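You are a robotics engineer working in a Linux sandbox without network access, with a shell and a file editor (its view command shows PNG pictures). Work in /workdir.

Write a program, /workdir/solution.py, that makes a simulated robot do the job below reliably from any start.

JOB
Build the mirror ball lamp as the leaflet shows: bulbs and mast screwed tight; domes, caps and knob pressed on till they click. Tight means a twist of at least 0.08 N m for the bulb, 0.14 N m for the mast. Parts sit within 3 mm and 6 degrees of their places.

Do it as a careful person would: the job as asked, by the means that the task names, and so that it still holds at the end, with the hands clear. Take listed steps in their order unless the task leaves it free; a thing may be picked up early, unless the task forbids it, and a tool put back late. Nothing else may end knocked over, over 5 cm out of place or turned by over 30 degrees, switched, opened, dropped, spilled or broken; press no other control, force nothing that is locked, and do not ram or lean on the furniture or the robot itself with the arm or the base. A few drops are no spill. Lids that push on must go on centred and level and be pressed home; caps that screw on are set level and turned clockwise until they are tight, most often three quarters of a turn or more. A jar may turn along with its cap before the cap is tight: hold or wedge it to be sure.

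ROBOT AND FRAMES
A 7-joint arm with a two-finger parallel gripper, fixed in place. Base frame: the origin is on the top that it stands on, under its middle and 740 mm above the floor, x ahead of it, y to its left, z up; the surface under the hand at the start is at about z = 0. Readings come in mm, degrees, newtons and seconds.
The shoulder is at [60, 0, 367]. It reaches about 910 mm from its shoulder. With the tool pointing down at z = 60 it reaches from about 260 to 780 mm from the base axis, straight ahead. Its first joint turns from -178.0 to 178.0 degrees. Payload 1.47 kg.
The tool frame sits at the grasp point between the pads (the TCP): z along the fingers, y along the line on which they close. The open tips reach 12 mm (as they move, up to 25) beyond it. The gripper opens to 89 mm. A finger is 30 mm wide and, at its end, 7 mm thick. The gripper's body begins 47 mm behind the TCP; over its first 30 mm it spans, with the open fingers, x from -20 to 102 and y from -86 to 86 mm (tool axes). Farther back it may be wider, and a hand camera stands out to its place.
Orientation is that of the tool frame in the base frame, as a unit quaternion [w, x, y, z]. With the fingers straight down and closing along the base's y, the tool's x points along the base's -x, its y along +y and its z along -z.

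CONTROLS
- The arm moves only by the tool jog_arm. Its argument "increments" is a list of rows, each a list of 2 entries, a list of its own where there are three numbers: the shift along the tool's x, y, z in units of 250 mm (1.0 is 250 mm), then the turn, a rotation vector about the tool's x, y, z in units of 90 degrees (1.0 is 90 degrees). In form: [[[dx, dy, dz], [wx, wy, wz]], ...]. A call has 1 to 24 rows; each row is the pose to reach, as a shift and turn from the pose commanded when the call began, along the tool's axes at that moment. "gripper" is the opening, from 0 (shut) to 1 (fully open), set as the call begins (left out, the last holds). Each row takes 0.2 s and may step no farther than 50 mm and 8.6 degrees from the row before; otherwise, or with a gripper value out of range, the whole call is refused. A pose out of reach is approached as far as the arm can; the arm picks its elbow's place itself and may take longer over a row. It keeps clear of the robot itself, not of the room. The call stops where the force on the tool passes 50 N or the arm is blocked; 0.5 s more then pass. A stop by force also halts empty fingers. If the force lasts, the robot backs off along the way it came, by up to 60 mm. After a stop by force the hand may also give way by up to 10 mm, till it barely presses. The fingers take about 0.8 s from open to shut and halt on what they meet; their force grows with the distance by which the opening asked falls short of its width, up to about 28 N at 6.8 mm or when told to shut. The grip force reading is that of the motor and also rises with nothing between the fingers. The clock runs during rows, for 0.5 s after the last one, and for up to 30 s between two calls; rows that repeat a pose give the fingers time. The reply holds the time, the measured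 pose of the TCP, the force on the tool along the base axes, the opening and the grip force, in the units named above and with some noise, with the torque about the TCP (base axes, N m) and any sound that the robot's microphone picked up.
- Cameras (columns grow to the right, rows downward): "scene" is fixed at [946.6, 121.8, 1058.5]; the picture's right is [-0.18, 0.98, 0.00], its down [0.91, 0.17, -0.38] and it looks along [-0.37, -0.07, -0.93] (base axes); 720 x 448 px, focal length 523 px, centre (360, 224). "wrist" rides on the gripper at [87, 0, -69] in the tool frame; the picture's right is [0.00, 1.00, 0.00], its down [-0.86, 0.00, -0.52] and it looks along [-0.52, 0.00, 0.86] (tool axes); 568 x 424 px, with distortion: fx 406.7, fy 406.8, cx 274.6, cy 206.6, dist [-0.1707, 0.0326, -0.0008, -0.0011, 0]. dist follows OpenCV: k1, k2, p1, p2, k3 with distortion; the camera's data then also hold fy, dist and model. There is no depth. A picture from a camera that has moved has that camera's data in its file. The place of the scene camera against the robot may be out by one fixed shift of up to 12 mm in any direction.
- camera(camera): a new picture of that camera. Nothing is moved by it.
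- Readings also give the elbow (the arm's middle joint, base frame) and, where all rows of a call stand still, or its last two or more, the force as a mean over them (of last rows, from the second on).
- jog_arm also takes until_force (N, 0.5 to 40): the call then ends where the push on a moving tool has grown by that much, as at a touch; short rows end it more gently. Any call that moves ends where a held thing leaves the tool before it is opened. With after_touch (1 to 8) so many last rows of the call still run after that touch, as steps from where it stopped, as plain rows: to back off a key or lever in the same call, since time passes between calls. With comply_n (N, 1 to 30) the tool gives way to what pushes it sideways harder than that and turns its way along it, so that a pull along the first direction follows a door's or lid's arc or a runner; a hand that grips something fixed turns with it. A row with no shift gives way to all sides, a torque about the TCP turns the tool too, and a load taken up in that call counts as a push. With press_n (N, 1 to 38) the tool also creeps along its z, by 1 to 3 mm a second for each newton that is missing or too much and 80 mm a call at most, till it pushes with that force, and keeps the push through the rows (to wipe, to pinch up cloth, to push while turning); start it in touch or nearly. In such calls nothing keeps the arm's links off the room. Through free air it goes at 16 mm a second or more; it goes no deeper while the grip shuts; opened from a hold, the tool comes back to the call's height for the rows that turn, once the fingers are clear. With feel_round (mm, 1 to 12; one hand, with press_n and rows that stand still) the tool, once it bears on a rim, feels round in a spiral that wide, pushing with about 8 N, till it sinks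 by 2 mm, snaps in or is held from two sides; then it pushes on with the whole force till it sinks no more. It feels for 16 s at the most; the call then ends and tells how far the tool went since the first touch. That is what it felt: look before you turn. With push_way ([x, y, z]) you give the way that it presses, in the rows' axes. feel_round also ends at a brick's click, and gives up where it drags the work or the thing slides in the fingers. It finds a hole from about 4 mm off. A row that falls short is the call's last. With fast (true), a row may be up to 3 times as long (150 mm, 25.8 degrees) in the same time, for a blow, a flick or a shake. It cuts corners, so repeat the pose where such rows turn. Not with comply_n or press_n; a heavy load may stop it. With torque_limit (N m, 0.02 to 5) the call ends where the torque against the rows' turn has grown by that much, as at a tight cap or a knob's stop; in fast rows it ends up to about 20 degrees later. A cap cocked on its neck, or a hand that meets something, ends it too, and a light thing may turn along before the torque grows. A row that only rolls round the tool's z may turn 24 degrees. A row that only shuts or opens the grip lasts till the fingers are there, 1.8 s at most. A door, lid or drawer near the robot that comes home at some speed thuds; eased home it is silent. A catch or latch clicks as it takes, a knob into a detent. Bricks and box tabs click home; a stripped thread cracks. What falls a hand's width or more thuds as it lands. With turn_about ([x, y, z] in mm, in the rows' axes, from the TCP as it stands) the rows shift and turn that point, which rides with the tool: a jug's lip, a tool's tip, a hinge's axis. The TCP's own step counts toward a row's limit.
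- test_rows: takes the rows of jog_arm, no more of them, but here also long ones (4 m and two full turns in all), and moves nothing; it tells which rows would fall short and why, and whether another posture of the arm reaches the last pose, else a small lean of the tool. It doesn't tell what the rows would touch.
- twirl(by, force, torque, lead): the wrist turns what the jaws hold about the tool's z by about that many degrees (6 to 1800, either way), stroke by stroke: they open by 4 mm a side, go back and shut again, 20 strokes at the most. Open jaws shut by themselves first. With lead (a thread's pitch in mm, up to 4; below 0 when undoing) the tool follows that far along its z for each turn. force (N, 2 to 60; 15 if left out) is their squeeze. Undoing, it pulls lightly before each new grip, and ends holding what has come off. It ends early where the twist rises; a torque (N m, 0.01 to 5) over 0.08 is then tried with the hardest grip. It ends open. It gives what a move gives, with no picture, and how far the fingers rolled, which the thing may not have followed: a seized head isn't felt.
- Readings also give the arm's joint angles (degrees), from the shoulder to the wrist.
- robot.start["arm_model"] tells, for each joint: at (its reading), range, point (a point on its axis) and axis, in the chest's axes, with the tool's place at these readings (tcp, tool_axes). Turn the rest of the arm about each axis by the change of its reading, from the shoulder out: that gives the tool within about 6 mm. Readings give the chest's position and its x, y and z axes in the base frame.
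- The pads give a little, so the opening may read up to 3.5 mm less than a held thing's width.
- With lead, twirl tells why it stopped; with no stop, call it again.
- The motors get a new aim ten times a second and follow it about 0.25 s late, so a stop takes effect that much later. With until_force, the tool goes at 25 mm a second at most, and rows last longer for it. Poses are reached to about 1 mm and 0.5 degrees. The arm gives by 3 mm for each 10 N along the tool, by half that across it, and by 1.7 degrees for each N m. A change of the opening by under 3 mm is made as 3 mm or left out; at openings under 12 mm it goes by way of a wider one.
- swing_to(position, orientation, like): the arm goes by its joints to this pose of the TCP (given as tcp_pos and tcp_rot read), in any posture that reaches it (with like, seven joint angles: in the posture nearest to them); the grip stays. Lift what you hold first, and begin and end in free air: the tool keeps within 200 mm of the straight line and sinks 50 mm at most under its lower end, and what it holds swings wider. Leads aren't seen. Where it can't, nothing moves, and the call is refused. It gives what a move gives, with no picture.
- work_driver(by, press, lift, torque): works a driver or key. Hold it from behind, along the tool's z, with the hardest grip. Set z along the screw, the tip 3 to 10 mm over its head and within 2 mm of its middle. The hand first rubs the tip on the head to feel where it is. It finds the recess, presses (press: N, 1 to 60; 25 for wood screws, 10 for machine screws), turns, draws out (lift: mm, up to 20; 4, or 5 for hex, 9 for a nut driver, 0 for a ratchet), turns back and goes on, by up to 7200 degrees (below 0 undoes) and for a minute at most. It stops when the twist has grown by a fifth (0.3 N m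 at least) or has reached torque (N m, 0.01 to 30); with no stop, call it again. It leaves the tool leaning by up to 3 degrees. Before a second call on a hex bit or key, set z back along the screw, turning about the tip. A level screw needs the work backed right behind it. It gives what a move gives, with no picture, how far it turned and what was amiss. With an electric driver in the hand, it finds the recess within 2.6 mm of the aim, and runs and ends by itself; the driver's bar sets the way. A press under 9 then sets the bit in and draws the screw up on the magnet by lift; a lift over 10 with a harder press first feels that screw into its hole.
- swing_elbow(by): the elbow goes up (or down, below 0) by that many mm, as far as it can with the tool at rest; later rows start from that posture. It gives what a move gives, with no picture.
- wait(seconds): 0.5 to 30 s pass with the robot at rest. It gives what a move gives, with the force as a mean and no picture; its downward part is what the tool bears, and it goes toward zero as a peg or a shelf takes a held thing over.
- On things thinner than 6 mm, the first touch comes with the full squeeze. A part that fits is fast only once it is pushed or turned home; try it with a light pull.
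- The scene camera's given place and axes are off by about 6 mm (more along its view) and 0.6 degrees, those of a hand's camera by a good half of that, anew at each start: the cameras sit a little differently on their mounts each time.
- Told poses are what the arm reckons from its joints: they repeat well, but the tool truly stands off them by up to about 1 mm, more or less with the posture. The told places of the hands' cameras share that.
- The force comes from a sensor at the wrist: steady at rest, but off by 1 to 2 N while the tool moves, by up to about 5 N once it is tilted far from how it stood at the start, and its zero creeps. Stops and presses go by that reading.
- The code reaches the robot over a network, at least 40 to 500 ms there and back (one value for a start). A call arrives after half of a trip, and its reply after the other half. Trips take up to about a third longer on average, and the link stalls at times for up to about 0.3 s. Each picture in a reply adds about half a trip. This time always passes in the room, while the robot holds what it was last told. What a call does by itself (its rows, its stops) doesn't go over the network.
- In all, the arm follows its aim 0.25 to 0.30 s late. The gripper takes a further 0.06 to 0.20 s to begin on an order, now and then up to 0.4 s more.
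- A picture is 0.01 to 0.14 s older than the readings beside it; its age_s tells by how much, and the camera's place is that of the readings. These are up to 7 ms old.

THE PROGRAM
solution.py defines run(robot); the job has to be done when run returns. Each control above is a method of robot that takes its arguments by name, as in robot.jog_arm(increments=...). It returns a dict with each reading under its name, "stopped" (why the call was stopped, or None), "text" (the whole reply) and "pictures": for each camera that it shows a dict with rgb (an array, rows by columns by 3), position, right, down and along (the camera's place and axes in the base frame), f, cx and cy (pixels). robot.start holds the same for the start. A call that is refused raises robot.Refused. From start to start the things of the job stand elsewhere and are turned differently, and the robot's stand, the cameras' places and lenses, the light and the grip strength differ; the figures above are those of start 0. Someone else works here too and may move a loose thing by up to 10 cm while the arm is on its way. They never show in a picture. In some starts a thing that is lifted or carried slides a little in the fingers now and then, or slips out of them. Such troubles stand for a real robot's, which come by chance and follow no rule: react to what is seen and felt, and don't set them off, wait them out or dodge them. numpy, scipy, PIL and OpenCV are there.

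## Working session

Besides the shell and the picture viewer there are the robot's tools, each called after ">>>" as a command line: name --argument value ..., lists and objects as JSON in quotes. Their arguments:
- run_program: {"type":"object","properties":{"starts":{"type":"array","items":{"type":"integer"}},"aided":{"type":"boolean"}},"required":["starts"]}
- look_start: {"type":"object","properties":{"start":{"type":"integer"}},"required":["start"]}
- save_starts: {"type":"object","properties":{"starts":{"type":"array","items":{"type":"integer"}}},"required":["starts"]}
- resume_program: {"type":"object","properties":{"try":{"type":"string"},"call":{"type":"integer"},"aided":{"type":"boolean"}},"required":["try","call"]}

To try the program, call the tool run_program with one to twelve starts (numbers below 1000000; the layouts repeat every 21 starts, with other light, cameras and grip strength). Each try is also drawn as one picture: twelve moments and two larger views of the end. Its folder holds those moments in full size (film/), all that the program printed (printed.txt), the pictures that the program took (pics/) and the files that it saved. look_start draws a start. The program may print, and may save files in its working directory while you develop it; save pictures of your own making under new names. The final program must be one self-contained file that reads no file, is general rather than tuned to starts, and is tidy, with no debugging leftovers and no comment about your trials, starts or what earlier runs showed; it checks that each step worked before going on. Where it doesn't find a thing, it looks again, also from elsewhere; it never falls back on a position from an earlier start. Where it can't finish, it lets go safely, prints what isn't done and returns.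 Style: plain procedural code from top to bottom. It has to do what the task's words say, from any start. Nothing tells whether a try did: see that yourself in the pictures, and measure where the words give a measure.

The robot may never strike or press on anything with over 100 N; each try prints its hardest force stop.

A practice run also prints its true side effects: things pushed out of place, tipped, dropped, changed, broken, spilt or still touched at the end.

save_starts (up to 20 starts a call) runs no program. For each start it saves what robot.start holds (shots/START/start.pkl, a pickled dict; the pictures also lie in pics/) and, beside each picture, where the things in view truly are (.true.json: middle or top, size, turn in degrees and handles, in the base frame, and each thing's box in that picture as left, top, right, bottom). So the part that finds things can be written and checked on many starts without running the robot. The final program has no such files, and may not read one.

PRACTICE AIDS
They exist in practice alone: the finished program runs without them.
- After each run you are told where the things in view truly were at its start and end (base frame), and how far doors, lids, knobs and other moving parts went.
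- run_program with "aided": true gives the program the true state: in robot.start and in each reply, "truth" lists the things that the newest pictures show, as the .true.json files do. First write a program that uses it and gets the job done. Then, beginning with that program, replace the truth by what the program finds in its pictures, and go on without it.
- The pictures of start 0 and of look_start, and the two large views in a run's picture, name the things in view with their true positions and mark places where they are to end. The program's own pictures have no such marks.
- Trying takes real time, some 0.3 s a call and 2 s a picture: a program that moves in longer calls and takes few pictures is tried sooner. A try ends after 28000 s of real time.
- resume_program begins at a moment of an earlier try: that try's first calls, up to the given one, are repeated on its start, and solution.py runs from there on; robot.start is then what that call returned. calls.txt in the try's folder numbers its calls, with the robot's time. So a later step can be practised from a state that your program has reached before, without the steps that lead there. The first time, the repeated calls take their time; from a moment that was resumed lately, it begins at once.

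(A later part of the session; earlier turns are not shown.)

```bash
cd /workdir; cat build.sh; ./build.sh empty.py; wc -l src/*.py solution.py; ls runs | tail -20
```

```text
#!/bin/bash
# usage: build.sh experiment-file [checkpoint]
cd /workdir
cat $(ls src/[a-y]*_*.py | LC_ALL=C sort) src/z_dbg.py > sol.py
cat sol.py $1 > solution.py
if [ -n "$2" ]; then echo "CKPT = '$(base64 -w0 $2)'" >> solution.py; fi
python3 -c "import ast;ast.parse(open('solution.py').read())"
    88 src/a_head.py
   103 src/b_parts.py
   122 src/c_arm.py
   107 src/c_room.py
   357 src/d_pictures.py
   243 src/e_finding.py
   177 src/f_motion.py
   261 src/g_looking.py
   238 src/h_planning.py
   225 src/i_handling.py
   133 src/ib_raking.py
   270 src/j_building.py
    62 src/z_dbg.py
  2386 solution.py
  4772 total
027_start94
028_start78
028_start79
028_start80
028_start81
028_start82
028_start83
028_start88
029_start82
030_start103
030_start106
030_start110
030_start115
030_start121
030_start91
030_start97
031_start115
032_start115
033_start115
034_start110
```

```bash
cd /workdir; cat src/a_head.py src/b_parts.py src/c_arm.py src/c_room.py
```

```text
"""Builds the mirror ball lamp in the order of its leaflet.

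Every part is a body of revolution. It is found by matching its outline in the pictures, stood upright where it lies,
taken from above, measured again between the fingers, and set on the lamp by sight and by feel.
Lengths are in mm, angles in degrees, forces in newtons. A pose is a 4 x 4 matrix.
"""
import functools
import itertools
import math

import cv2
import numpy as np
from scipy.sparse.csgraph import dijkstra
from scipy.spatial import ConvexHull
from scipy.spatial.transform import Rotation

UP = np.array([0.0, 0.0, 1.0])

# What the program knows about the robot and the room at the moment.
state = {}


class Trouble(Exception):
    """A step did not go as planned; the caller looks again and retries."""


# ---------------------------------------------------------------- geometry

def unit(v):
    v = np.asarray(v, float)
    return v / np.sqrt((v * v).sum(axis=-1, keepdims=True) + 1e-24)


def turn(axis, degrees):
    return Rotation.from_rotvec(unit(axis) * np.radians(degrees)).as_matrix()


def heading(degrees):
    return np.array([np.cos(np.radians(degrees)), np.sin(np.radians(degrees)), 0.0])


def pose(position, axes=np.eye(3)):
    result = np.eye(4)
    result[:3, :3], result[:3, 3] = axes, position
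    return result


def axes_from(z, x=None):
    """Axes with this z, and an x as near to the given one as can be."""
    z = unit(z)
    if x is None:
        x = UP if abs(z[2]) < 0.7 else heading(0)
    x = unit(x - z * (x @ z))
    return np.array([x, z[[1, 2, 0]] * x[[2, 0, 1]] - z[[2, 0, 1]] * x[[1, 2, 0]], z]).T


def inverse(frame):
    return pose(-frame[:3, :3].T @ frame[:3, 3], frame[:3, :3].T)


def apply(frame, points):
    return np.asarray(points, float) @ frame[:3, :3].T + frame[:3, 3]


def shifted(frame, shift):
    result = np.array(frame)
    result[..., :3, 3] += shift
    return result


def angle_between(a, b):
    return np.degrees(np.arccos(np.clip(np.sum(unit(a) * unit(b), axis=-1), -1, 1)))


def turn_vector(axes):
    return np.degrees(Rotation.from_matrix(axes).as_rotvec())


def turn_matrix(vector):
    return Rotation.from_rotvec(np.radians(vector)).as_matrix()


def swing_onto(a, b):
    """The shortest turn that takes direction a to direction b."""
    axis = np.cross(unit(a), unit(b))
    return turn(axis, angle_between(a, b)) if np.linalg.norm(axis) > 1e-9 else np.eye(3)


# ---------------------------------------------------------------- the kit

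# Each part's frame has its origin in the middle of its foot and z along its axis, pointing up in the finished lamp.
# outline: (radius, height) from foot to top; grip: the heights between which the fingers may take it;
# pinches: other such heights, which only serve to get it out of a tight spot or to stand it up;
# mouth: radius of the opening in its foot; bore: (radius, height) of a hole that shows from above;
# way: the heights of its foot over the table where it meets the lamp, where the hand lets it go, and in the end;
# clicks: it has to be pressed on; faint: how well it still matches from a side where it mirrors the table.
DOME = dict(outline=[(25, 0), (25, 60), (23.2, 66.8), (18.3, 72.2), (9.2, 74.8)], grip=(25, 60), count=1, mouth=23.2,
            pinches=[(0, 24)], way=(106, 41.5, 40.3), clicks=True, faint=0.3)
PARTS = {
    "fuse": dict(outline=[(3.1, 0), (3.1, 32)], grip=(20, 32), count=1, colour="grey", way=(55, 40.3, 40.3)),
    "knob": dict(outline=[(10.5, 0), (10.5, 17), (9.5, 18.5)], grip=(0, 17), count=1, colour="grey", mouth=3.6,
                 way=(55, 44, 43), clicks=True),
    "fuse cap": dict(outline=[(12, 0), (12, 26.5)], grip=(0, 26), count=1, colour="orange", mouth=8.6,
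                     way=(72.5, 50, 48.8), clicks=True),
    "reflector": dict(outline=[(19.4, 0), (19.4, 15)], grip=(0, 15), count=4, colour="grey", mouth=11.4,
                      bore=(11.4, 2), way=(64.5, 48, 48)),
    "bulb": dict(outline=[(3.2, 0), (6.3, 2.7), (6.5, 16.8), (12.8, 30.2), (12.8, 50), (9.2, 55.2), (4, 57.8)],
                 grip=(30.5, 49.5), count=4, colour="grey", way=(64.5, 55.3, 48.3)),
    "mast": dict(outline=[(15, 0), (15, 21), (7, 21), (7, 45), (3, 45), (3, 160)], grip=(24, 45), count=1,
                 pinches=[(0, 21)], colour="grey", way=(60, 51.3, 48)),
    "blue dome": dict(DOME, colour="blue"),
    "green dome": dict(DOME, colour="green"),
    "yellow dome": dict(DOME, colour="yellow"),
    "red dome": dict(DOME, colour="red"),
    "collar": dict(outline=[(16, 0), (16, 13)], grip=(0, 13), count=1, colour="yellow", mouth=3.5, bore=(3.5, 12),
                   way=(208, 147, 92.5)),
    "ball": dict(outline=[(12, 0), (20, 4), (32.5, 15), (38.2, 27.5), (39, 38), (38.2, 47.3), (32.3, 60.5),
                          (20.3, 71.5), (10, 75), (10, 90)], grip=(76, 90), count=1, colour="grey", mouth=3.5,
                 pinches=[(28, 48)], bore=(3.5, 90), way=(208, 105, 105), faint=0.42),
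    "top cap": dict(outline=[(8, 0), (8, 16), (7, 17.5)], grip=(0, 17), count=1, colour="purple", mouth=3.6,
                    way=(208, 198, 197), clicks=True),
}
MAST_NUT = (0, 21)
BALL_MIDDLE = 38.0

# Places on the lamp's base, in its own frame.
SOCKETS = {"blue": (-70, 55), "green": (70, 55), "yellow": (70, -55), "red": (-70, -55)}
HOLDER, SHAFT, STUD = (0, 68), (0, -68), (0, 0)
PLATE_HALF, PLATE_TOP, SOCKET_TOP = (110, 95), 40.3, 64.5

# The steps of the leaflet: which part goes where.
STEPS = ([("fuse", HOLDER), ("knob", SHAFT), ("fuse cap", HOLDER)]
         + [(kind, spot) for kind in ("reflector", "bulb") for spot in SOCKETS.values()] + [("mast", STUD)]
         + [(f"{colour} dome", spot) for colour, spot in SOCKETS.items()]
         + [("collar", STUD), ("ball", STUD), ("top cap", STUD)])

# The wooden rack, in a frame under the fuse's hole.
RACK_HOLES = [(-61 - 58.0 * i, 0) for i in range(4)]
RACK_MIDDLE, RACK_HALF, RACK_TOP = -117.5, (142.5, 25.0), 18.0

# The plate of the robot's stand, and the pole on it.
STAND_MIDDLE, STAND_HALF, STAND_POLE = (-17.5, 42), (152.5, 170), (-130, 170)

# The leaflet leans back from its lower edge.
LEAFLET_HALF_WIDTH, LEAFLET_BACK, LEAFLET_TOP = 211.0, 149.0, 259.0


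def length_of(kind):
    return PARTS[kind]["outline"][-1][1]


def radius_of(kind, height=None):
    """The part's radius at these heights (0 beyond its ends), or its largest."""
    radii, heights = np.array(PARTS[kind]["outline"], float).T
    return radii.max() if height is None else np.interp(height, heights + 1e-3 * np.arange(len(radii)), radii, 0, 0)


def grip_width(kind, grip=None):
    return 2 * radius_of(kind, np.mean(grip or PARTS[kind]["grip"]))


def grip_point(kind, frame):
    return apply(frame, UP * np.mean(PARTS[kind]["grip"]))


def middle_of(kind, frame):
    return apply(frame, [0, 0, length_of(kind) / 2])


def resting_pose(kind, spot, rise, yaw):
    """The part on the table with its middle over spot, its axis pointing to yaw and rising by that angle."""
    up, along = np.sin(np.radians(rise)), np.cos(np.radians(rise))
    axis = heading(yaw) * along + UP * up
    outline = np.array(PARTS[kind]["outline"][2 if kind == "bulb" and 0 < rise < 45 else 0:], float)
    foot = np.array([spot[0], spot[1], 0.0]) - axis * [1, 1, 0] * length_of(kind) / 2
    return pose(foot + UP * (outline[:, 0] * along - outline[:, 1] * up).max(), axes_from(axis))


def resting_rises(kind, fallen):
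    """The slopes of the axis at which a part is laid out, or may come to rest after a fall."""
    if kind == "bulb":
        return [-2, 22]
    if kind == "mast":
        return [-4.3, 90]
    if kind == "fuse":
        return [0, 90]
    if not fallen:
        return [90, 0] if "dome" in kind else [90]
    return [90, 0] if kind == "collar" else [90, -28] if kind == "ball" else [90, 0, -90]


# ---------------------------------------------------------------- the arm's kinematics and shape

# Capsules round the links: link, two ends and radius, in the chest's axes with all joints at zero.
LINK_CAPSULES = [(3, (60, 0, 60), (60, 0, 240), 62), (4, (112, -75, 293), (50, -40, 400), 55),
                 (4, (35, 0, 400), (35, 0, 470), 50), (5, (35, 0, 470), (35, -70, 560), 38),
                 (5, (35, -70, 560), (35, -72, 635), 38), (6, (35, -50, 635), (35, 18, 635), 44),
                 (6, (-41, 0, 625), (-41, 0, 715), 42), (6, (35, 12, 635), (-41, 8, 630), 44)]


def learn_arm(model, chest):
    """Joint axes and the tool's pose with all joints at zero, from the robot's own description."""
    points, axes = np.array(model["point"], float), unit(model["axis"])
    tool = pose(model["tcp"], Rotation.from_matrix(np.array(model["tool_axes"]).T).as_matrix())
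    for i in range(6, -1, -1):
        back = turn(axes[i], -model["at"][i])
        undo = pose(points[i] - back @ points[i], back)
        points[i + 1:], axes[i + 1:], tool = apply(undo, points[i + 1:]), axes[i + 1:] @ back.T, undo @ tool
    balls = [(link, *(np.add(a, t * np.subtract(b, a)) + chest), radius) for link, a, b, radius in LINK_CAPSULES
             for t in np.linspace(0, 1, int(np.linalg.norm(np.subtract(b, a)) / 45) + 2)]
    state.update(joint_points=points + chest, joint_axes=axes, tool_at_zero=shifted(tool, chest),
                 joint_range=np.array(model["range"], float), link_balls=np.array(balls))


def link_frames(joints):
    """For rows of joint angles: how each of the seven links has moved from where it is at zero."""
    q = np.radians(joints)
    frames = np.zeros((len(q), 7, 4, 4))
    so_far = np.eye(4)
    for i in range(7):
        cross = np.cross(np.eye(3), state["joint_axes"][i])
        axes = np.eye(3) + np.sin(q[:, i, None, None]) * cross + (1 - np.cos(q[:, i, None, None])) * (cross @ cross)
        step = np.tile(np.eye(4), (len(q), 1, 1))
        step[:, :3, :3], step[:, :3, 3] = axes, state["joint_points"][i] - axes @ state["joint_points"][i]
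        frames[:, i] = so_far = so_far @ step
    return frames


def tool_poses(joints):
    return link_frames(joints)[:, 6] @ state["tool_at_zero"]


def solve_joints(targets, seeds, rounds=30, settle=0.25):
    """Damped least squares from the seeds. Spare freedom keeps the elbow up and the joints off their limits."""
    q = np.array(seeds, float)
    low, high = state["joint_range"].T + np.array([[5], [-5]])
    for i in range(rounds + 1):
        frames = link_frames(q)
        tools = frames[:, 6] @ state["tool_at_zero"]
        error = np.hstack([(targets[:, :3, 3] - tools[:, :3, 3]) / 300,
                           Rotation.from_matrix(targets[:, :3, :3] @ tools[:, :3, :3].transpose(0, 2, 1)).as_rotvec()])
        if i == rounds:
            break
        axes = np.einsum("njab,jb->nja", frames[:, :, :3, :3], state["joint_axes"])
        points = np.einsum("njab,jb->nja", frames[:, :, :3, :3], state["joint_points"]) + frames[:, :, :3, 3]
        jacobian = np.concatenate([np.cross(axes, tools[:, None, :3, 3] - points) / 300, axes], axis=2)
        wish = np.radians(np.clip(q, low + 20, high - 20) - q - q * [0, 0, 0.5, 0, 0.25, 0, 0])
        wish *= settle * (i < rounds - 6)
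        rest = error - np.einsum("nja,nj->na", jacobian, wish)
        square = jacobian.transpose(0, 2, 1) @ jacobian + (0.01 if i < rounds - 8 else 0.0005) * np.eye(6)
        step = np.degrees(wish + (jacobian @ np.linalg.solve(square, rest[..., None]))[..., 0])
        q += step * np.minimum(1, 25 / (np.abs(step).max(axis=1, keepdims=True) + 1e-9))
        q[:, :6] = np.clip(q[:, :6], low[:6], high[:6])
    if settle:
        q[:, 6] = (q[:, 6] + 180) % 360 - 180
    reached = (np.abs(error).max(axis=1) < 0.002) & (q[:, 6] >= low[6]) & (q[:, 6] <= high[6])
    return q, reached


def postures(targets):
    """For each tool pose the joint angles with the elbow up, and whether they reach it."""
    wrists = targets[:, :3, 3] - 247 * targets[:, :3, 2] - state["joint_points"][0]
    bearing, reach = np.arctan2(wrists[:, 1], wrists[:, 0]), np.hypot(wrists[:, 0], wrists[:, 1])
    seeds = np.zeros((len(targets), 7))
    seeds[:, 0], seeds[:, 1] = np.degrees(bearing), np.interp(reach, [150, 650], [-5, 60])
    seeds[:, 3] = np.interp(reach, [150, 650], [160, 60])
    outward = targets[:, 0, 2] * np.cos(bearing) + targets[:, 1, 2] * np.sin(bearing)
    seeds[:, 5] = np.degrees(np.arctan2(outward, targets[:, 2, 2])) % 360 - seeds[:, 1] - seeds[:, 3]
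    local = tool_poses(seeds)[:, :3, :3].transpose(0, 2, 1) @ targets[:, :3, :3]
    seeds[:, 6] = np.degrees(np.arctan2(local[:, 1, 0] - local[:, 0, 1], local[:, 0, 0] + local[:, 1, 1]))
    return solve_joints(targets, seeds)


def posture_cost(joints):
    """Small for postures far from the joints' limits, from a stretched or twisted arm, and from those that failed."""
    low, high = state["joint_range"].T
    near_limit = np.clip(30 - np.minimum(joints - low, high - joints), 0, None) / 25
    failed = sum(4 * np.exp(-(np.abs(joints - other).max(axis=1) / 20) ** 2) for other in state["shunned"])
    return ((near_limit ** 2).sum(axis=1) + (np.clip(np.abs(joints[:, 3] - 100) - 50, 0, None) / 15) ** 2
            + (joints[:, 2] / 70) ** 2 + (joints[:, 4] / 110) ** 2 + failed)


def tip_depth(width):
    """How far the finger tips reach beyond the TCP at this opening."""
    return np.sqrt(55 ** 2 - (width / 2 - 9) ** 2) - 29.9


def hand_balls(width):
    """Balls (x, y, z, radius) that fill the gripper at this opening, in the tool frame."""
    tip, half = tip_depth(width), width / 2
    finger = [(x, half + 3.7, tip - 3.7, 3.9) for x in (-11.5, -6, 0, 6, 11.5)]
    finger += [(x, half + 4.2, tip - 11, 4.6) for x in (-11, -4, 4, 11)]
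    finger += [(x, half + 6.5, tip - depth, 7) for x in (-9, 0, 9) for depth in (21, 32)]
    finger += [(x, half + 9, tip - 47, 11) for x in (-5, 5)]
    finger += [(0, half + 22, tip - 60, 11), (0, half + 31, tip - 78, 12), (0, half / 2 + 38, -82, 12)]
    body = [(0, y, -68, 23) for y in (9, 30)] + [(x, y, -95, 25) for x in (-5, 5) for y in (10, 28)]
    body += [(0, 13, -127, 37), (0, 44, -166, 13)] + [(-44, 7, z, 14) for z in (-92, -112)]
    one_side = np.array(finger + body, float)
    camera = [(92, 0, -79, 20), (68, 0, -100, 11), (50, 0, -113, 11)]
    return np.vstack([one_side, one_side * [1, -1, 1, 1], camera])


def place_balls(frames, balls):
    """Balls given in a frame, for many poses of that frame."""
    centres = np.einsum("nab,kb->nka", frames[:, :3, :3], balls[:, :3]) + frames[:, None, :3, 3]
    return np.concatenate([centres, np.broadcast_to(balls[:, 3:], (len(frames), len(balls), 1))], axis=2)


def arm_balls(joints):
    frames, balls = link_frames(joints), state["link_balls"]
    return np.concatenate([place_balls(frames[:, link - 1], balls[balls[:, 0] == link, 1:]) for link in (3, 4, 5, 6)], 1)


# ---------------------------------------------------------------- the room: how far things are from the robot

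FAR = 80.0  # Distances beyond this are not told apart.
LAMP_POSTS = [(spot, radius, top) for spot in SOCKETS.values() for radius, top in ((11, SOCKET_TOP), (22, 48))]
LAMP_POSTS += [(HOLDER, 8, 55), (SHAFT, 3, 55), (STUD, 3, 60), (STUD, 16, 48)]


def outside(beyond):
    """The distance to a solid, from how far a point lies beyond each of its faces."""
    return np.linalg.norm(np.maximum(beyond, 0), axis=-1) + np.minimum(beyond.max(axis=-1), 0)


def to_box(points, middle, half):
    return outside(np.abs(points - middle) - half)


def to_post(points, spot, radius, top):
    return outside(np.column_stack([np.linalg.norm(points[:, :2] - spot, axis=1) - radius, points[:, 2] - top]))


def distance_to(kind, points):
    """From points in a thing's own frame to its surface; below 0 inside."""
    if kind == "lamp":
        return np.min([to_box(points, (0, 0, 0), (*PLATE_HALF, PLATE_TOP))] + [to_post(points, *post) for post in LAMP_POSTS], 0)
    if kind == "rack":
        return to_box(points, (RACK_MIDDLE, 0, 0), (*RACK_HALF, RACK_TOP))
    if kind == "leaflet":
        face = points @ unit([0, -LEAFLET_TOP, LEAFLET_BACK])
        return np.maximum(to_box(points, (0, 100, 0), (LEAFLET_HALF_WIDTH, 100, LEAFLET_TOP)), face) - 3
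    corners = np.array([(0, 0)] + PARTS[kind]["outline"] + [(0, length_of(kind))], float)
    spots, sides = np.column_stack([np.hypot(points[:, 0], points[:, 1]), points[:, 2]]), np.diff(corners, axis=0)
    offsets = spots[:, None] - corners[:-1]
    along = np.clip((offsets * sides).sum(axis=2) / (sides ** 2).sum(axis=1), 0, 1)
    distance = np.linalg.norm(offsets - along[..., None] * sides, axis=2).min(axis=1)
    return np.where(spots[:, 0] < radius_of(kind, spots[:, 1]), -distance, distance)


def bounds_of(kind):
    """A ball round the thing, in its own frame."""
    if kind in PARTS:
        return np.array([0, 0, length_of(kind) / 2]), np.hypot(length_of(kind) / 2, radius_of(kind))
    return {"lamp": ([0, 0, 20], 150), "rack": ([RACK_MIDDLE, 0, 0], 146), "leaflet": ([0, 100, 130], 270)}[kind]


def part_balls(kind):
    """Balls along a part's axis that fill it, in its own frame."""
    heights = np.linspace(0.5, length_of(kind) - 0.5, int(length_of(kind) / 9) + 2)
    radii = radius_of(kind, heights)
    if kind == "ball":
        return np.array([(0, 0, 38, 39), (0, 0, 82, 12)], float)
    inset = np.minimum(0.6 * radii, length_of(kind) / 2)
    return np.column_stack([0 * heights, 0 * heights, np.clip(heights, inset, length_of(kind) - inset), radii])


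def obstacles(skip=()):
    return [thing for thing in state["things"] if thing["pose"] is not None and thing is not state["held"]
            and not any(thing is other for other in skip)]


def clearance(balls, things, table=True):
    """For each row of balls the least gap to these things and the table."""
    centres, radii = balls[..., :3].reshape(-1, 3), balls[..., 3].ravel()
    gaps = np.minimum(centres[:, 2] - radii, FAR) if table else np.full(len(radii), FAR)
    for thing in things:
        middle, size = bounds_of(thing["kind"])
        near = np.linalg.norm(centres - apply(thing["pose"], middle), axis=1) - size - radii < gaps
        local = apply(inverse(thing["pose"]), centres[near])
        gaps[near] = np.minimum(gaps[near], distance_to(thing["kind"], local) - radii[near])
    return gaps.reshape(balls.shape[:-1]).min(axis=-1)


def stand_clearance(balls):
    """The same for the robot's own stand and column."""
    centres = balls[..., :3].reshape(-1, 3)
    distance = np.min([to_box(centres, (*STAND_MIDDLE, 80), (*STAND_HALF, 21)), to_post(centres, (0, 0), 102, 70),
                       to_post(centres, (0, 0), 85, 450), to_post(centres, STAND_POLE, 30, 2000)], axis=0)
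    return (distance.reshape(balls.shape[:-1]) - balls[..., 3]).min(axis=-1)


def loaded_hand():
    """Balls that fill the hand and what it holds, in the tool frame."""
    balls = hand_balls(state["width"])
    if state["held"]:
        balls = np.vstack([balls, place_balls(state["in_hand"][None], part_balls(state["held"]["kind"]))[0]])
    return balls


def arm_clearance(joints, things):
    """How free the arm is of these things and the table. It keeps farther off its own column and the pole."""
    balls = arm_balls(joints)
    pole = np.linalg.norm(balls[..., :2] - STAND_POLE, axis=2) - balls[..., 3]
    forearm = balls[:, state["link_balls"][:, 0] > 4]
    return np.min([clearance(balls, things), pole.min(axis=1) - 62, stand_clearance(forearm) - 32], axis=0)


def posture_clearance(joints):
    """How free the whole robot stands at these joint angles. Until the leaflet is found, it may be anywhere."""
    hand = place_balls(tool_poses(joints), loaded_hand())
    pole = np.linalg.norm(hand[..., :2] - STAND_POLE, axis=2) - hand[..., 3]
    gaps = np.min([clearance(hand, obstacles()), stand_clearance(hand), pole.min(axis=1) - 65,
                   arm_clearance(joints, obstacles())], axis=0)
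    if state["leaflet"]["pose"] is None:
        balls = np.concatenate([hand, arm_balls(joints)], axis=1)
        gaps = np.minimum(gaps, (balls[..., 2] - balls[..., 3]).min(axis=1) - LEAFLET_TOP)
    return gaps
```

```bash
cd /workdir; cat src/d_pictures.py
```

```text
# ---------------------------------------------------------------- pictures

TABLE_TINT = np.array([0.19, -0.20])
# Hue (degrees in the plane of log red/green and log blue/green), its spread, and the least saturation.
HUES = {"red": (-3, 28, 0.25), "orange": (-48, 17, 0.5), "yellow": (-82, 17, 0.36), "green": (-145, 40, 0.18),
        "blue": (120, 32, 0.24), "purple": (62, 28, 0.3), "tan": (-52, 24, 0.17), "pale": (-75, 36, 0.1)}


def ramp(value, low, high):
    return np.clip((value - low) / (high - low), 0, 1)


def told_camera(picture):
    axes = np.column_stack([picture["right"], picture["down"], picture["along"]])
    return pose(picture["position"], Rotation.from_matrix(axes).as_matrix())


def log_tints(picture):
    """Per pixel: log brightness, log red/green and log blue/green."""
    logs = np.log(cv2.GaussianBlur(picture["rgb"].astype(np.float32), (0, 0), 0.8) + 4)
    return np.dstack([logs.mean(axis=2), logs[..., 0] - logs[..., 1], logs[..., 2] - logs[..., 1]])


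def colour_cast(pictures):
    """How far a camera's colours are off, judged by the table, which is the commonest warm colour."""
    tints = np.vstack([log_tints(picture)[::2, ::2].reshape(-1, 3) for picture in pictures])
    warm = tints[(tints[:, 0] > 3.8) & (tints[:, 0] < 5.35) & (tints[:, 1] - tints[:, 2] > 0.22), 1:]
    counts, reds, blues = np.histogram2d(*warm.T, bins=60, range=[[-0.3, 0.9], [-0.9, 0.3]])
    i, j = np.unravel_index(cv2.GaussianBlur(counts, (0, 0), 1.5).argmax(), counts.shape)
    return np.median(warm[np.hypot(warm[:, 0] - reds[i], warm[:, 1] - blues[j]) < 0.1], axis=0) - TABLE_TINT


def make_view(picture, camera, balls):
    """A picture made ready for matching. Pixels that the given balls (the robot) cover are marked as hidden."""
    view = dict(pose=told_camera(picture), hidden=np.zeros(picture["rgb"].shape[:2], bool), dist=picture.get("dist", np.zeros(5)),
                lens=np.array([[picture["f"], 0, picture["cx"]], [0, picture.get("fy", picture["f"]), picture["cy"]],
                               [0, 0, 1.0]]))
    if camera == "wrist":
        view["tool"] = view["pose"] @ inverse(state["told_mount"])
        view["pose"] = view["tool"] @ state["camera_mount"]
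    light, red, blue = np.moveaxis(log_tints(picture) - np.r_[0, state["cast"][camera]].astype(np.float32), 2, 0)
    hue, saturation = np.degrees(np.arctan2(blue, red)), np.hypot(red, blue)
    warmth = (red * TABLE_TINT[0] + blue * TABLE_TINT[1]) / (TABLE_TINT @ TABLE_TINT)
    colours = {name: ramp(np.abs((hue - middle + 180) % 360 - 180), spread * 1.2, spread * 0.7)
               * ramp(saturation, least * 0.7, least * 1.2) * ramp(light, 2.2, 2.8)
               for name, (middle, spread, least) in HUES.items()}
    colours["grey"] = ramp(warmth, 0.75, 0.4) * ramp(saturation, 0.45, 0.3) * ramp(light, 2.9, 3.5)
    colours["table"] = ramp(np.hypot(red - TABLE_TINT[0], blue - TABLE_TINT[1]), 0.16, 0.1) * ramp(light, 3.0, 3.4)
    colours["paper"] = ramp(warmth, 1.0, 0.75) * ramp(saturation, 0.4, 0.3) * ramp(light, 4.1, 4.6)
    tan = np.maximum(colours.pop("tan"), colours.pop("pale") * ramp(light, 5.1, 5.3)) * ramp(saturation, 0.7, 0.55) + 1e-4
    around = cv2.blur(light * tan, (121, 121)) / cv2.blur(tan, (121, 121))
    colours["wood"] = tan * ramp(light - around, 0.04, 0.18)
    colours["hole"] = ramp(cv2.morphologyEx(light, cv2.MORPH_BLACKHAT, np.ones((27, 27))), 0.08, 0.3)
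    view["colours"] = {name: colour.astype(np.float16) for name, colour in colours.items()}

    logs = np.log(cv2.GaussianBlur(picture["rgb"].astype(np.float32), (0, 0), 0.7) + 40)
    view["shades"] = logs @ np.array([[0.33, 0.34, 0.33], [1.6, -1.6, 0], [0.8, 0.8, -1.6]], np.float32).T
    dx, dy = (cv2.Sobel(view["shades"], cv2.CV_32F, *order, scale=1 / 8) for order in ((1, 0), (0, 1)))
    xx, xy, yy = (cv2.GaussianBlur((a * b).sum(axis=2), (0, 0), 0.9) for a, b in ((dx, dx), (dx, dy), (dy, dy)))
    view["noise"] = np.sqrt(np.median((xx + yy)[light > 3.8])) if (light > 3.8).any() else 0.01
    view["grain"] = np.dstack([xx - yy, 2 * xy]) / (xx + yy + 0.02 ** 2 + (2 * view["noise"]) ** 2)[..., None]
    view["hidden"] = cover(view, balls)
    return view


def project(view, points):
    """Pixels of these points. Those behind the camera or far off to its side land outside the picture."""
    local = (np.asarray(points, float) - view["pose"][:3, 3]) @ view["pose"][:3, :3]
    depth = np.maximum(local[..., 2], 1e-3)
    x, y = local[..., 0] / depth, local[..., 1] / depth
    k1, k2, p1, p2, k3 = view["dist"]
    square = np.minimum(x * x + y * y, 2.0)
    radial = 1 + square * (k1 + square * (k2 + square * k3))
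    bent = np.stack([x * radial + 2 * p1 * x * y + p2 * (square + 2 * x * x),
                     y * radial + 2 * p2 * x * y + p1 * (square + 2 * y * y)], axis=-1)
    return np.clip(bent * view["lens"].diagonal()[:2] + view["lens"][:2, 2], -5000, 5000)


def pixel_size(view, point):
    return np.linalg.norm(point - view["pose"][:3, 3], axis=-1) / view["lens"][0, 0]


def cover(view, balls):
    """The mask of the pixels that these balls cover."""
    mask = np.zeros(view["hidden"].shape, np.uint8)
    depths = (balls[:, :3] - view["pose"][:3, 3]) @ view["pose"][:3, 2]
    for pixel, radius, depth in zip(project(view, balls[:, :3]), balls[:, 3], depths):
        if depth > 3 * radius:
            cv2.circle(mask, (round(pixel[0]), round(pixel[1])), round(radius * view["lens"][0, 0] / depth + 2), 1, -1)
    return mask.astype(bool)


def sample(image, pixels):
    """The nearest pixels' values; those of the border outside the picture."""
    columns, rows = np.moveaxis(np.rint(pixels).astype(int), -1, 0)
    return image[np.clip(rows, 0, image.shape[0] - 1), np.clip(columns, 0, image.shape[1] - 1)].astype(np.float32)


def shown(view, pixels, hidden=None):
    height, width = view["hidden"].shape
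    inside = (pixels[..., 0] > 2) & (pixels[..., 0] < width - 3) & (pixels[..., 1] > 2) & (pixels[..., 1] < height - 3)
    return inside & (sample(view["hidden"] if hidden is None else hidden, pixels) == 0)


# ---------------------------------------------------------------- what things look like

LAMP_CIRCLES = [(31.15, PLATE_TOP), (25.1, PLATE_TOP), (11.15, SOCKET_TOP), (7, SOCKET_TOP - 0.7)]


def circle(middle, radius, count):
    angles = np.arange(count) * 2 * np.pi / count
    spokes = np.column_stack([np.cos(angles), np.sin(angles), np.zeros(count)])
    return np.asarray(middle, float) + radius * spokes, np.cross(UP, spokes)


def polygon(corners, spacing):
    points, tangents = [], []
    for a, b in zip(np.array(corners, float), np.roll(corners, -1, axis=0)):
        count = int(np.linalg.norm(b - a) / spacing)
        points.append(a + (np.arange(count)[:, None] + 0.5) / count * (b - a))
        tangents.append(np.tile(unit(b - a), (count, 1)))
    return np.vstack(points), np.vstack(tangents)


def block(middle, half, top, foot=0.0):
    """Points along the upper and lower edges of a box."""
    corners = np.array([(-1, -1), (1, -1), (1, 1), (-1, 1)]) * half + middle
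    return np.vstack([polygon(np.c_[corners, [height] * 4], 24)[0] for height in (foot, top)]
                     + [np.c_[corners, [height] * 4] for height in (foot, top)])


def pieces_of(kind):
    """Convex pieces that make up a thing, each as points in the thing's frame."""
    if kind == "lamp":
        return [block((0, 0), PLATE_HALF, PLATE_TOP)] + [
            np.vstack([circle((*spot, height), radius, 12)[0] for height in (PLATE_TOP, top)])
            for spot, radius, top in LAMP_POSTS]
    if kind == "rack":
        return [block((RACK_MIDDLE, 0), RACK_HALF, RACK_TOP)]
    if kind == "leaflet":
        top = np.linspace((-LEAFLET_HALF_WIDTH, LEAFLET_BACK, LEAFLET_TOP), (LEAFLET_HALF_WIDTH, LEAFLET_BACK, LEAFLET_TOP), 20)
        return [np.vstack([block((0, 90), (LEAFLET_HALF_WIDTH, 90), 0), top])]
    if kind == "stand":
        return [block(STAND_MIDDLE, STAND_HALF, 100, 60)] + [
            np.vstack([circle((0, 0, height), radius, 24)[0] for height in heights])
            for radius, heights in ((102, (0, 60)), (70, (100, 300)))]
    rings = [circle((0, 0, height), radius, 20)[0] for radius, height in PARTS[kind]["outline"]]
    return [np.vstack(pair) for pair in zip(rings, rings[1:])]


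def silhouettes(view, things, margin=1):
    """The mask of the pixels that these things cover, and so many more round them."""
    mask = np.zeros(view["hidden"].shape, np.uint8)
    for thing in things:
        for piece in pieces_of(thing["kind"]):
            points = apply(thing["pose"], piece)
            points = points[(points - view["pose"][:3, 3]) @ view["pose"][:3, 2] > 15]
            if len(points) > 2:
                cv2.fillConvexPoly(mask, cv2.convexHull(np.rint(project(view, points)).astype(np.int32)), 1)
    return cv2.dilate(mask, np.ones((2 * margin + 1,) * 2)) > 0


@functools.cache
def part_edges(kind, slant, distance, spacing):
    """The edges that a part shows, in its own frame: points, tangents and points just inside.

    The eye is on the side of x, at this distance from the part's middle and this angle from its axis.
    """
    part, eye = PARTS[kind], turn([0, 1, 0], slant) @ UP * distance + UP * length_of(kind) / 2
    profile = np.array([(0, 0)] + part["outline"] + [(0, length_of(kind))], float)
    steps = np.diff(profile, axis=0)
    normals = unit(steps[:, ::-1] * [1, -1])
    distance = max(eye[0], 1e-6)
    rows = []  # radius, height, angle, tangent (outward, round, up), normal (outward, up)
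    for i, (radius, height) in enumerate(profile[1:-1]):
        before, after = normals[i], normals[i + 1]
        if before[0] * after[1] - before[1] * after[0] > 0:
            count = int(2 * np.pi * radius / spacing) + 1
            angles = np.arange(count) * 2 * np.pi / count
            faces = [n[0] * (distance * np.cos(angles) - radius) + n[1] * (eye[2] - height) > 0 for n in (before, after)]
            keep = faces[0] | faces[1] if before @ after < 0.5 else faces[0] ^ faces[1]
            rows += [(radius, height, angle, 0, 1, 0, *unit(before + after)) for angle in angles[keep]]
    for start, step, normal in zip(profile, steps, normals):
        if normal[0] > 0.2:
            cosine = (start[0] - normal[1] * (eye[2] - start[1]) / normal[0]) / distance
            count = round(np.hypot(*step) / spacing) if abs(cosine) < 1 else 0
            rows += [(*(start + step * (k + 0.5) / count), side * np.arccos(cosine), -normal[1], 0, normal[0], *normal)
                     for k in range(count) for side in (-1, 1)]
    radius, height, angle, t_out, t_round, t_up, n_out, n_up = np.array(rows).T[..., None]
    spokes = np.hstack([np.cos(angle), np.sin(angle), 0 * angle])
    points, tangents = radius * spokes + height * UP, t_out * spokes + t_round * np.cross(UP, spokes) + t_up * UP
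    inner = points - (0.22 * radius + 1) * (n_out * spokes + n_up * UP)
    path = points[:, None] + unit(eye - points)[:, None] * np.array([2, 4, 7, 11, 16, 23, 32, 45])[:, None]
    keep = (np.hypot(path[..., 0], path[..., 1]) > radius_of(kind, path[..., 2]) - 0.8).all(axis=1)
    points, tangents = points[keep], tangents[keep]
    hole = (part.get("mouth"), 0) if eye[2] < 0 else part.get("bore") if eye[2] > length_of(kind) else None
    if hole and hole[0]:
        rim, rim_tangents = circle([0, 0, hole[1]], hole[0], int(2 * np.pi * hole[0] / spacing) + 4)
        top = rim + (eye - rim) * (length_of(kind) - hole[1]) / (eye[2] - hole[1]) * (hole[1] > 0)
        keep = np.hypot(top[:, 0], top[:, 1]) < radius_of(kind) - 1
        points, tangents = np.vstack([points, rim[keep]]), np.vstack([tangents, rim_tangents[keep]])
    return points, tangents, inner


def edges_of(kind, frame, view, spacing):
    """In the base frame: edge points, their tangents, and points that should have the thing's colour."""
    if kind == "lamp":
        lines = [circle((x, y, height), radius, int(6.3 * radius / spacing)) for x, y in SOCKETS.values()
                 for radius, height in LAMP_CIRCLES]
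        inner = np.zeros((0, 3))
    elif kind == "rack":
        corners = np.array([(-1, -1), (1, -1), (1, 1), (-1, 1)]) * RACK_HALF + [RACK_MIDDLE, 0]
        lines = [polygon(np.c_[corners, [RACK_TOP] * 4], spacing * 2)]
        lines += [circle((x, y, RACK_TOP), 7.6, int(60 / spacing)) for x, y in RACK_HOLES]
        inner = (lines[0][0] - [RACK_MIDDLE, 0, 0]) * [0.95, 0.7, 1] + [RACK_MIDDLE, 0, 0]
    elif kind == "leaflet":
        half, middle = LEAFLET_HALF_WIDTH, np.array([0, LEAFLET_BACK, LEAFLET_TOP]) / 2
        lines = [polygon([(-half, 0, 0), (half, 0, 0), (half, *middle[1:] * 2), (-half, *middle[1:] * 2)], spacing * 3)]
        inner = (lines[0][0] - middle) * 0.96 + middle
    else:
        x, y, z = (view["pose"][:3, 3] - middle_of(kind, frame)) @ frame[:3, :3]
        side = max(math.hypot(x, y), 1e-9)
        slant, distance = math.degrees(math.atan2(side, z)), math.hypot(side, z)
        points, tangents, inner = part_edges(kind, 2 * round(slant / 2), 1.07 ** round(math.log(distance, 1.07)), spacing)
        frame = frame @ pose([0, 0, 0], [[x / side, -y / side, 0], [y / side, x / side, 0], [0, 0, 1]])
        lines = [(points, tangents)]
    points, tangents = (np.vstack(column) for column in zip(*lines))
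    return apply(frame, points), tangents @ frame[:3, :3].T, apply(frame, inner)


def colour_map(view, kind):
    return view["colours"][PARTS[kind]["colour"] if kind in PARTS else "wood" if kind == "rack" else "paper"]


def edge_pixels(view, points, tangents):
    pixels = project(view, points)
    along = unit(project(view, points + 0.3 * tangents) - pixels)
    return pixels, np.column_stack([along[:, 1], -along[:, 0]])


def doubled(normals):
    """Directions with their angles doubled, as the grain map holds them."""
    return np.column_stack([normals[:, 0] ** 2 - normals[:, 1] ** 2, 2 * normals[:, 0] * normals[:, 1]])


# ---------------------------------------------------------------- fitting a pose to the edges

def edge_offsets(view, points, tangents, reach, hidden=None):
    """For the visible points: the point, its normal in the picture, the pixels to the nearest clear edge, a weight."""
    pixels, normals = edge_pixels(view, points, tangents)
    seen = shown(view, pixels, hidden)
    points, pixels, normals = points[seen], pixels[seen], normals[seen]
    if not len(points):
        return points, normals, np.zeros(0), np.zeros(0)
    steps = np.arange(-reach - 1.5, reach + 1.6, 0.25)
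    lines = (pixels[:, None] + normals[:, None] * steps[:, None]).astype(np.float32)
    shades = cv2.remap(view["shades"], lines[..., 0], lines[..., 1], cv2.INTER_LINEAR, borderMode=cv2.BORDER_REPLICATE)
    slope, steps = np.linalg.norm(shades[:, 4:] - shades[:, :-4], axis=2), steps[2:-2]
    peaks = (slope >= np.roll(slope, 1, axis=1)) & (slope >= np.roll(slope, -1, axis=1)) & (np.abs(steps) <= reach)
    best = (np.sqrt(slope) * peaks * np.exp(-0.5 * (steps / reach) ** 2)).argmax(axis=1)
    strength = (slope * peaks)[np.arange(len(best)), best]
    share = np.clip(slope - 0.7 * strength[:, None], 0, None) * (np.abs(steps - steps[best, None]) < 1.1)
    offsets = (share * steps).sum(axis=1) / (share.sum(axis=1) + 1e-9)
    facing = ramp((sample(view["grain"], pixels + normals * offsets[:, None]) * doubled(normals)).sum(axis=1), 0, 0.6)
    return points, normals, offsets, facing * ramp(strength, 1.5 * view["noise"], 1.5 * view["noise"] + 0.04)


def likeness(view, kind, frame, hidden=None):
    """How well the picture shows this thing there: (edges, colour, share of it in view), each up to 1."""
    points, tangents, inner = edges_of(kind, frame, view, 1.5)
    _, _, offsets, weights = edge_offsets(view, points, tangents, 2.5, hidden)
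    if len(offsets) < 8:
        return 0.0, 0.0, 0.0
    slack = 0.8 + 0.3 / pixel_size(view, frame[:3, 3])
    inner = project(view, inner)
    inner = inner[shown(view, inner, hidden)]
    return (np.mean(weights * np.exp(-0.5 * (offsets / slack) ** 2)),
            sample(colour_map(view, kind), inner).mean() if len(inner) else 1.0, len(offsets) / len(points))


def ring_offsets(view, frame, reach, hidden):
    """The same for the middle lines of the lamp's coloured rings, which can be told from much farther off."""
    rows = []
    for colour, spot in SOCKETS.items():
        points, tangents = circle((*spot, PLATE_TOP), 28.15, 60)
        points = apply(frame, points)
        pixels, normals = edge_pixels(view, points, tangents @ frame[:3, :3].T)
        seen = shown(view, pixels, hidden)
        half_band = 2.85 / pixel_size(view, points[0])
        steps = np.linspace(-1, 1, 41) * (reach + half_band + 1)
        band = sample(view["colours"][colour], pixels[seen, None] + normals[seen, None] * steps[:, None])
        width = band.sum(axis=1) * (steps[1] - steps[0]) / (2 * half_band)
        rows.append((points[seen], normals[seen], band @ steps / (band.sum(axis=1) + 1e-6),
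                     ramp(width, 0.3, 0.7) * ramp(width, 2.0, 1.6)))
    return [np.concatenate(column) for column in zip(*rows)]


def offsets_of(view, kind, frame, reach, hidden=None):
    if kind == "lamp" and reach > 3:
        return ring_offsets(view, frame, reach, hidden)
    return edge_offsets(view, *edges_of(kind, frame, view, 1.5)[:2], reach, hidden)


def nudged(frame, twist):
    """The frame shifted (mm) and turned (degrees) in its own axes."""
    return frame @ pose(twist[:3], turn_matrix(twist[3:]))


def edge_motion(view, points, normals, frame):
    """The pixels by which the edge points move along their normals for each unit of a twist in this frame."""
    axes = frame[:3, :3].T[:, None]
    moves = np.concatenate([axes + 0 * points, np.radians(np.cross(axes, points - frame[:3, 3]))])
    return ((project(view, points + 0.1 * moves) - project(view, points)) * normals).sum(axis=2).T / 0.1


def robust_step(motion, offsets, weights, reach, moved, spread):
    """The change of the unknowns that brings the model onto the edges, held back by how far they may stray."""
    step, prior = np.zeros(len(spread)), np.diag(1 / np.square(spread))
    for scale in (reach, reach / 2, reach / 3, reach / 4):
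        trust = weights / (1 + ((offsets - motion @ step) / scale) ** 2) ** 2 * 0.5
        step = np.linalg.solve(motion.T @ (motion * trust[:, None]) + prior,
                               motion.T @ (offsets * trust) - prior @ moved)
    return step


def fit_pose(views, kind, frame, spread, pivot=None, reach=4, masks=None):
    """The pose near frame that fits the pictures. spread: how far it may stray, in the axes of pivot."""
    if pivot is None:
        pivot = pose(middle_of(kind, frame) if kind in PARTS else frame[:3, 3])
    local, moved = inverse(pivot) @ frame, np.zeros(6)
    for reach in (reach, 0.7 * reach + 0.6, 0.4 * reach + 1.2, 2, 2):
        rows = []
        for view, hidden in zip(views, masks or [None] * len(views)):
            points, normals, offsets, weights = offsets_of(view, kind, frame, reach, hidden)
            rows.append((edge_motion(view, points, normals, shifted(pivot, pivot[:3, :3] @ moved[:3])), offsets, weights))
        moved += robust_step(*(np.concatenate(column) for column in zip(*rows)), reach, moved, spread)
        frame = nudged(pivot, moved) @ local
    return frame


def calibrate(views, lamp):
    """Corrects the place of the hand's camera on its mount, from pictures of the lamp. Gives the lamp's pose."""
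    spread = np.array([4, 4, 4, 0.6, 0.6, 0.6, 10, 10, 1, 0.15, 0.15, 4])
    first_mount, first_lamp, moved = state["camera_mount"], lamp, np.zeros(12)
    for reach in (14, 12, 9, 6, 4, 2.5, 2, 2):
        rows = []
        for view in views:
            points, normals, offsets, weights = offsets_of(view, "lamp", lamp, reach)
            motion = [-edge_motion(view, points, normals, view["pose"]), edge_motion(view, points, normals, lamp)]
            rows.append((np.hstack(motion), offsets, weights))
        moved += robust_step(*(np.concatenate(column) for column in zip(*rows)), reach, moved, spread)
        state["camera_mount"], lamp = nudged(first_mount, moved[:6]), nudged(first_lamp, moved[6:])
        for view in views:
            view["pose"] = view["tool"] @ state["camera_mount"]
    return lamp
```

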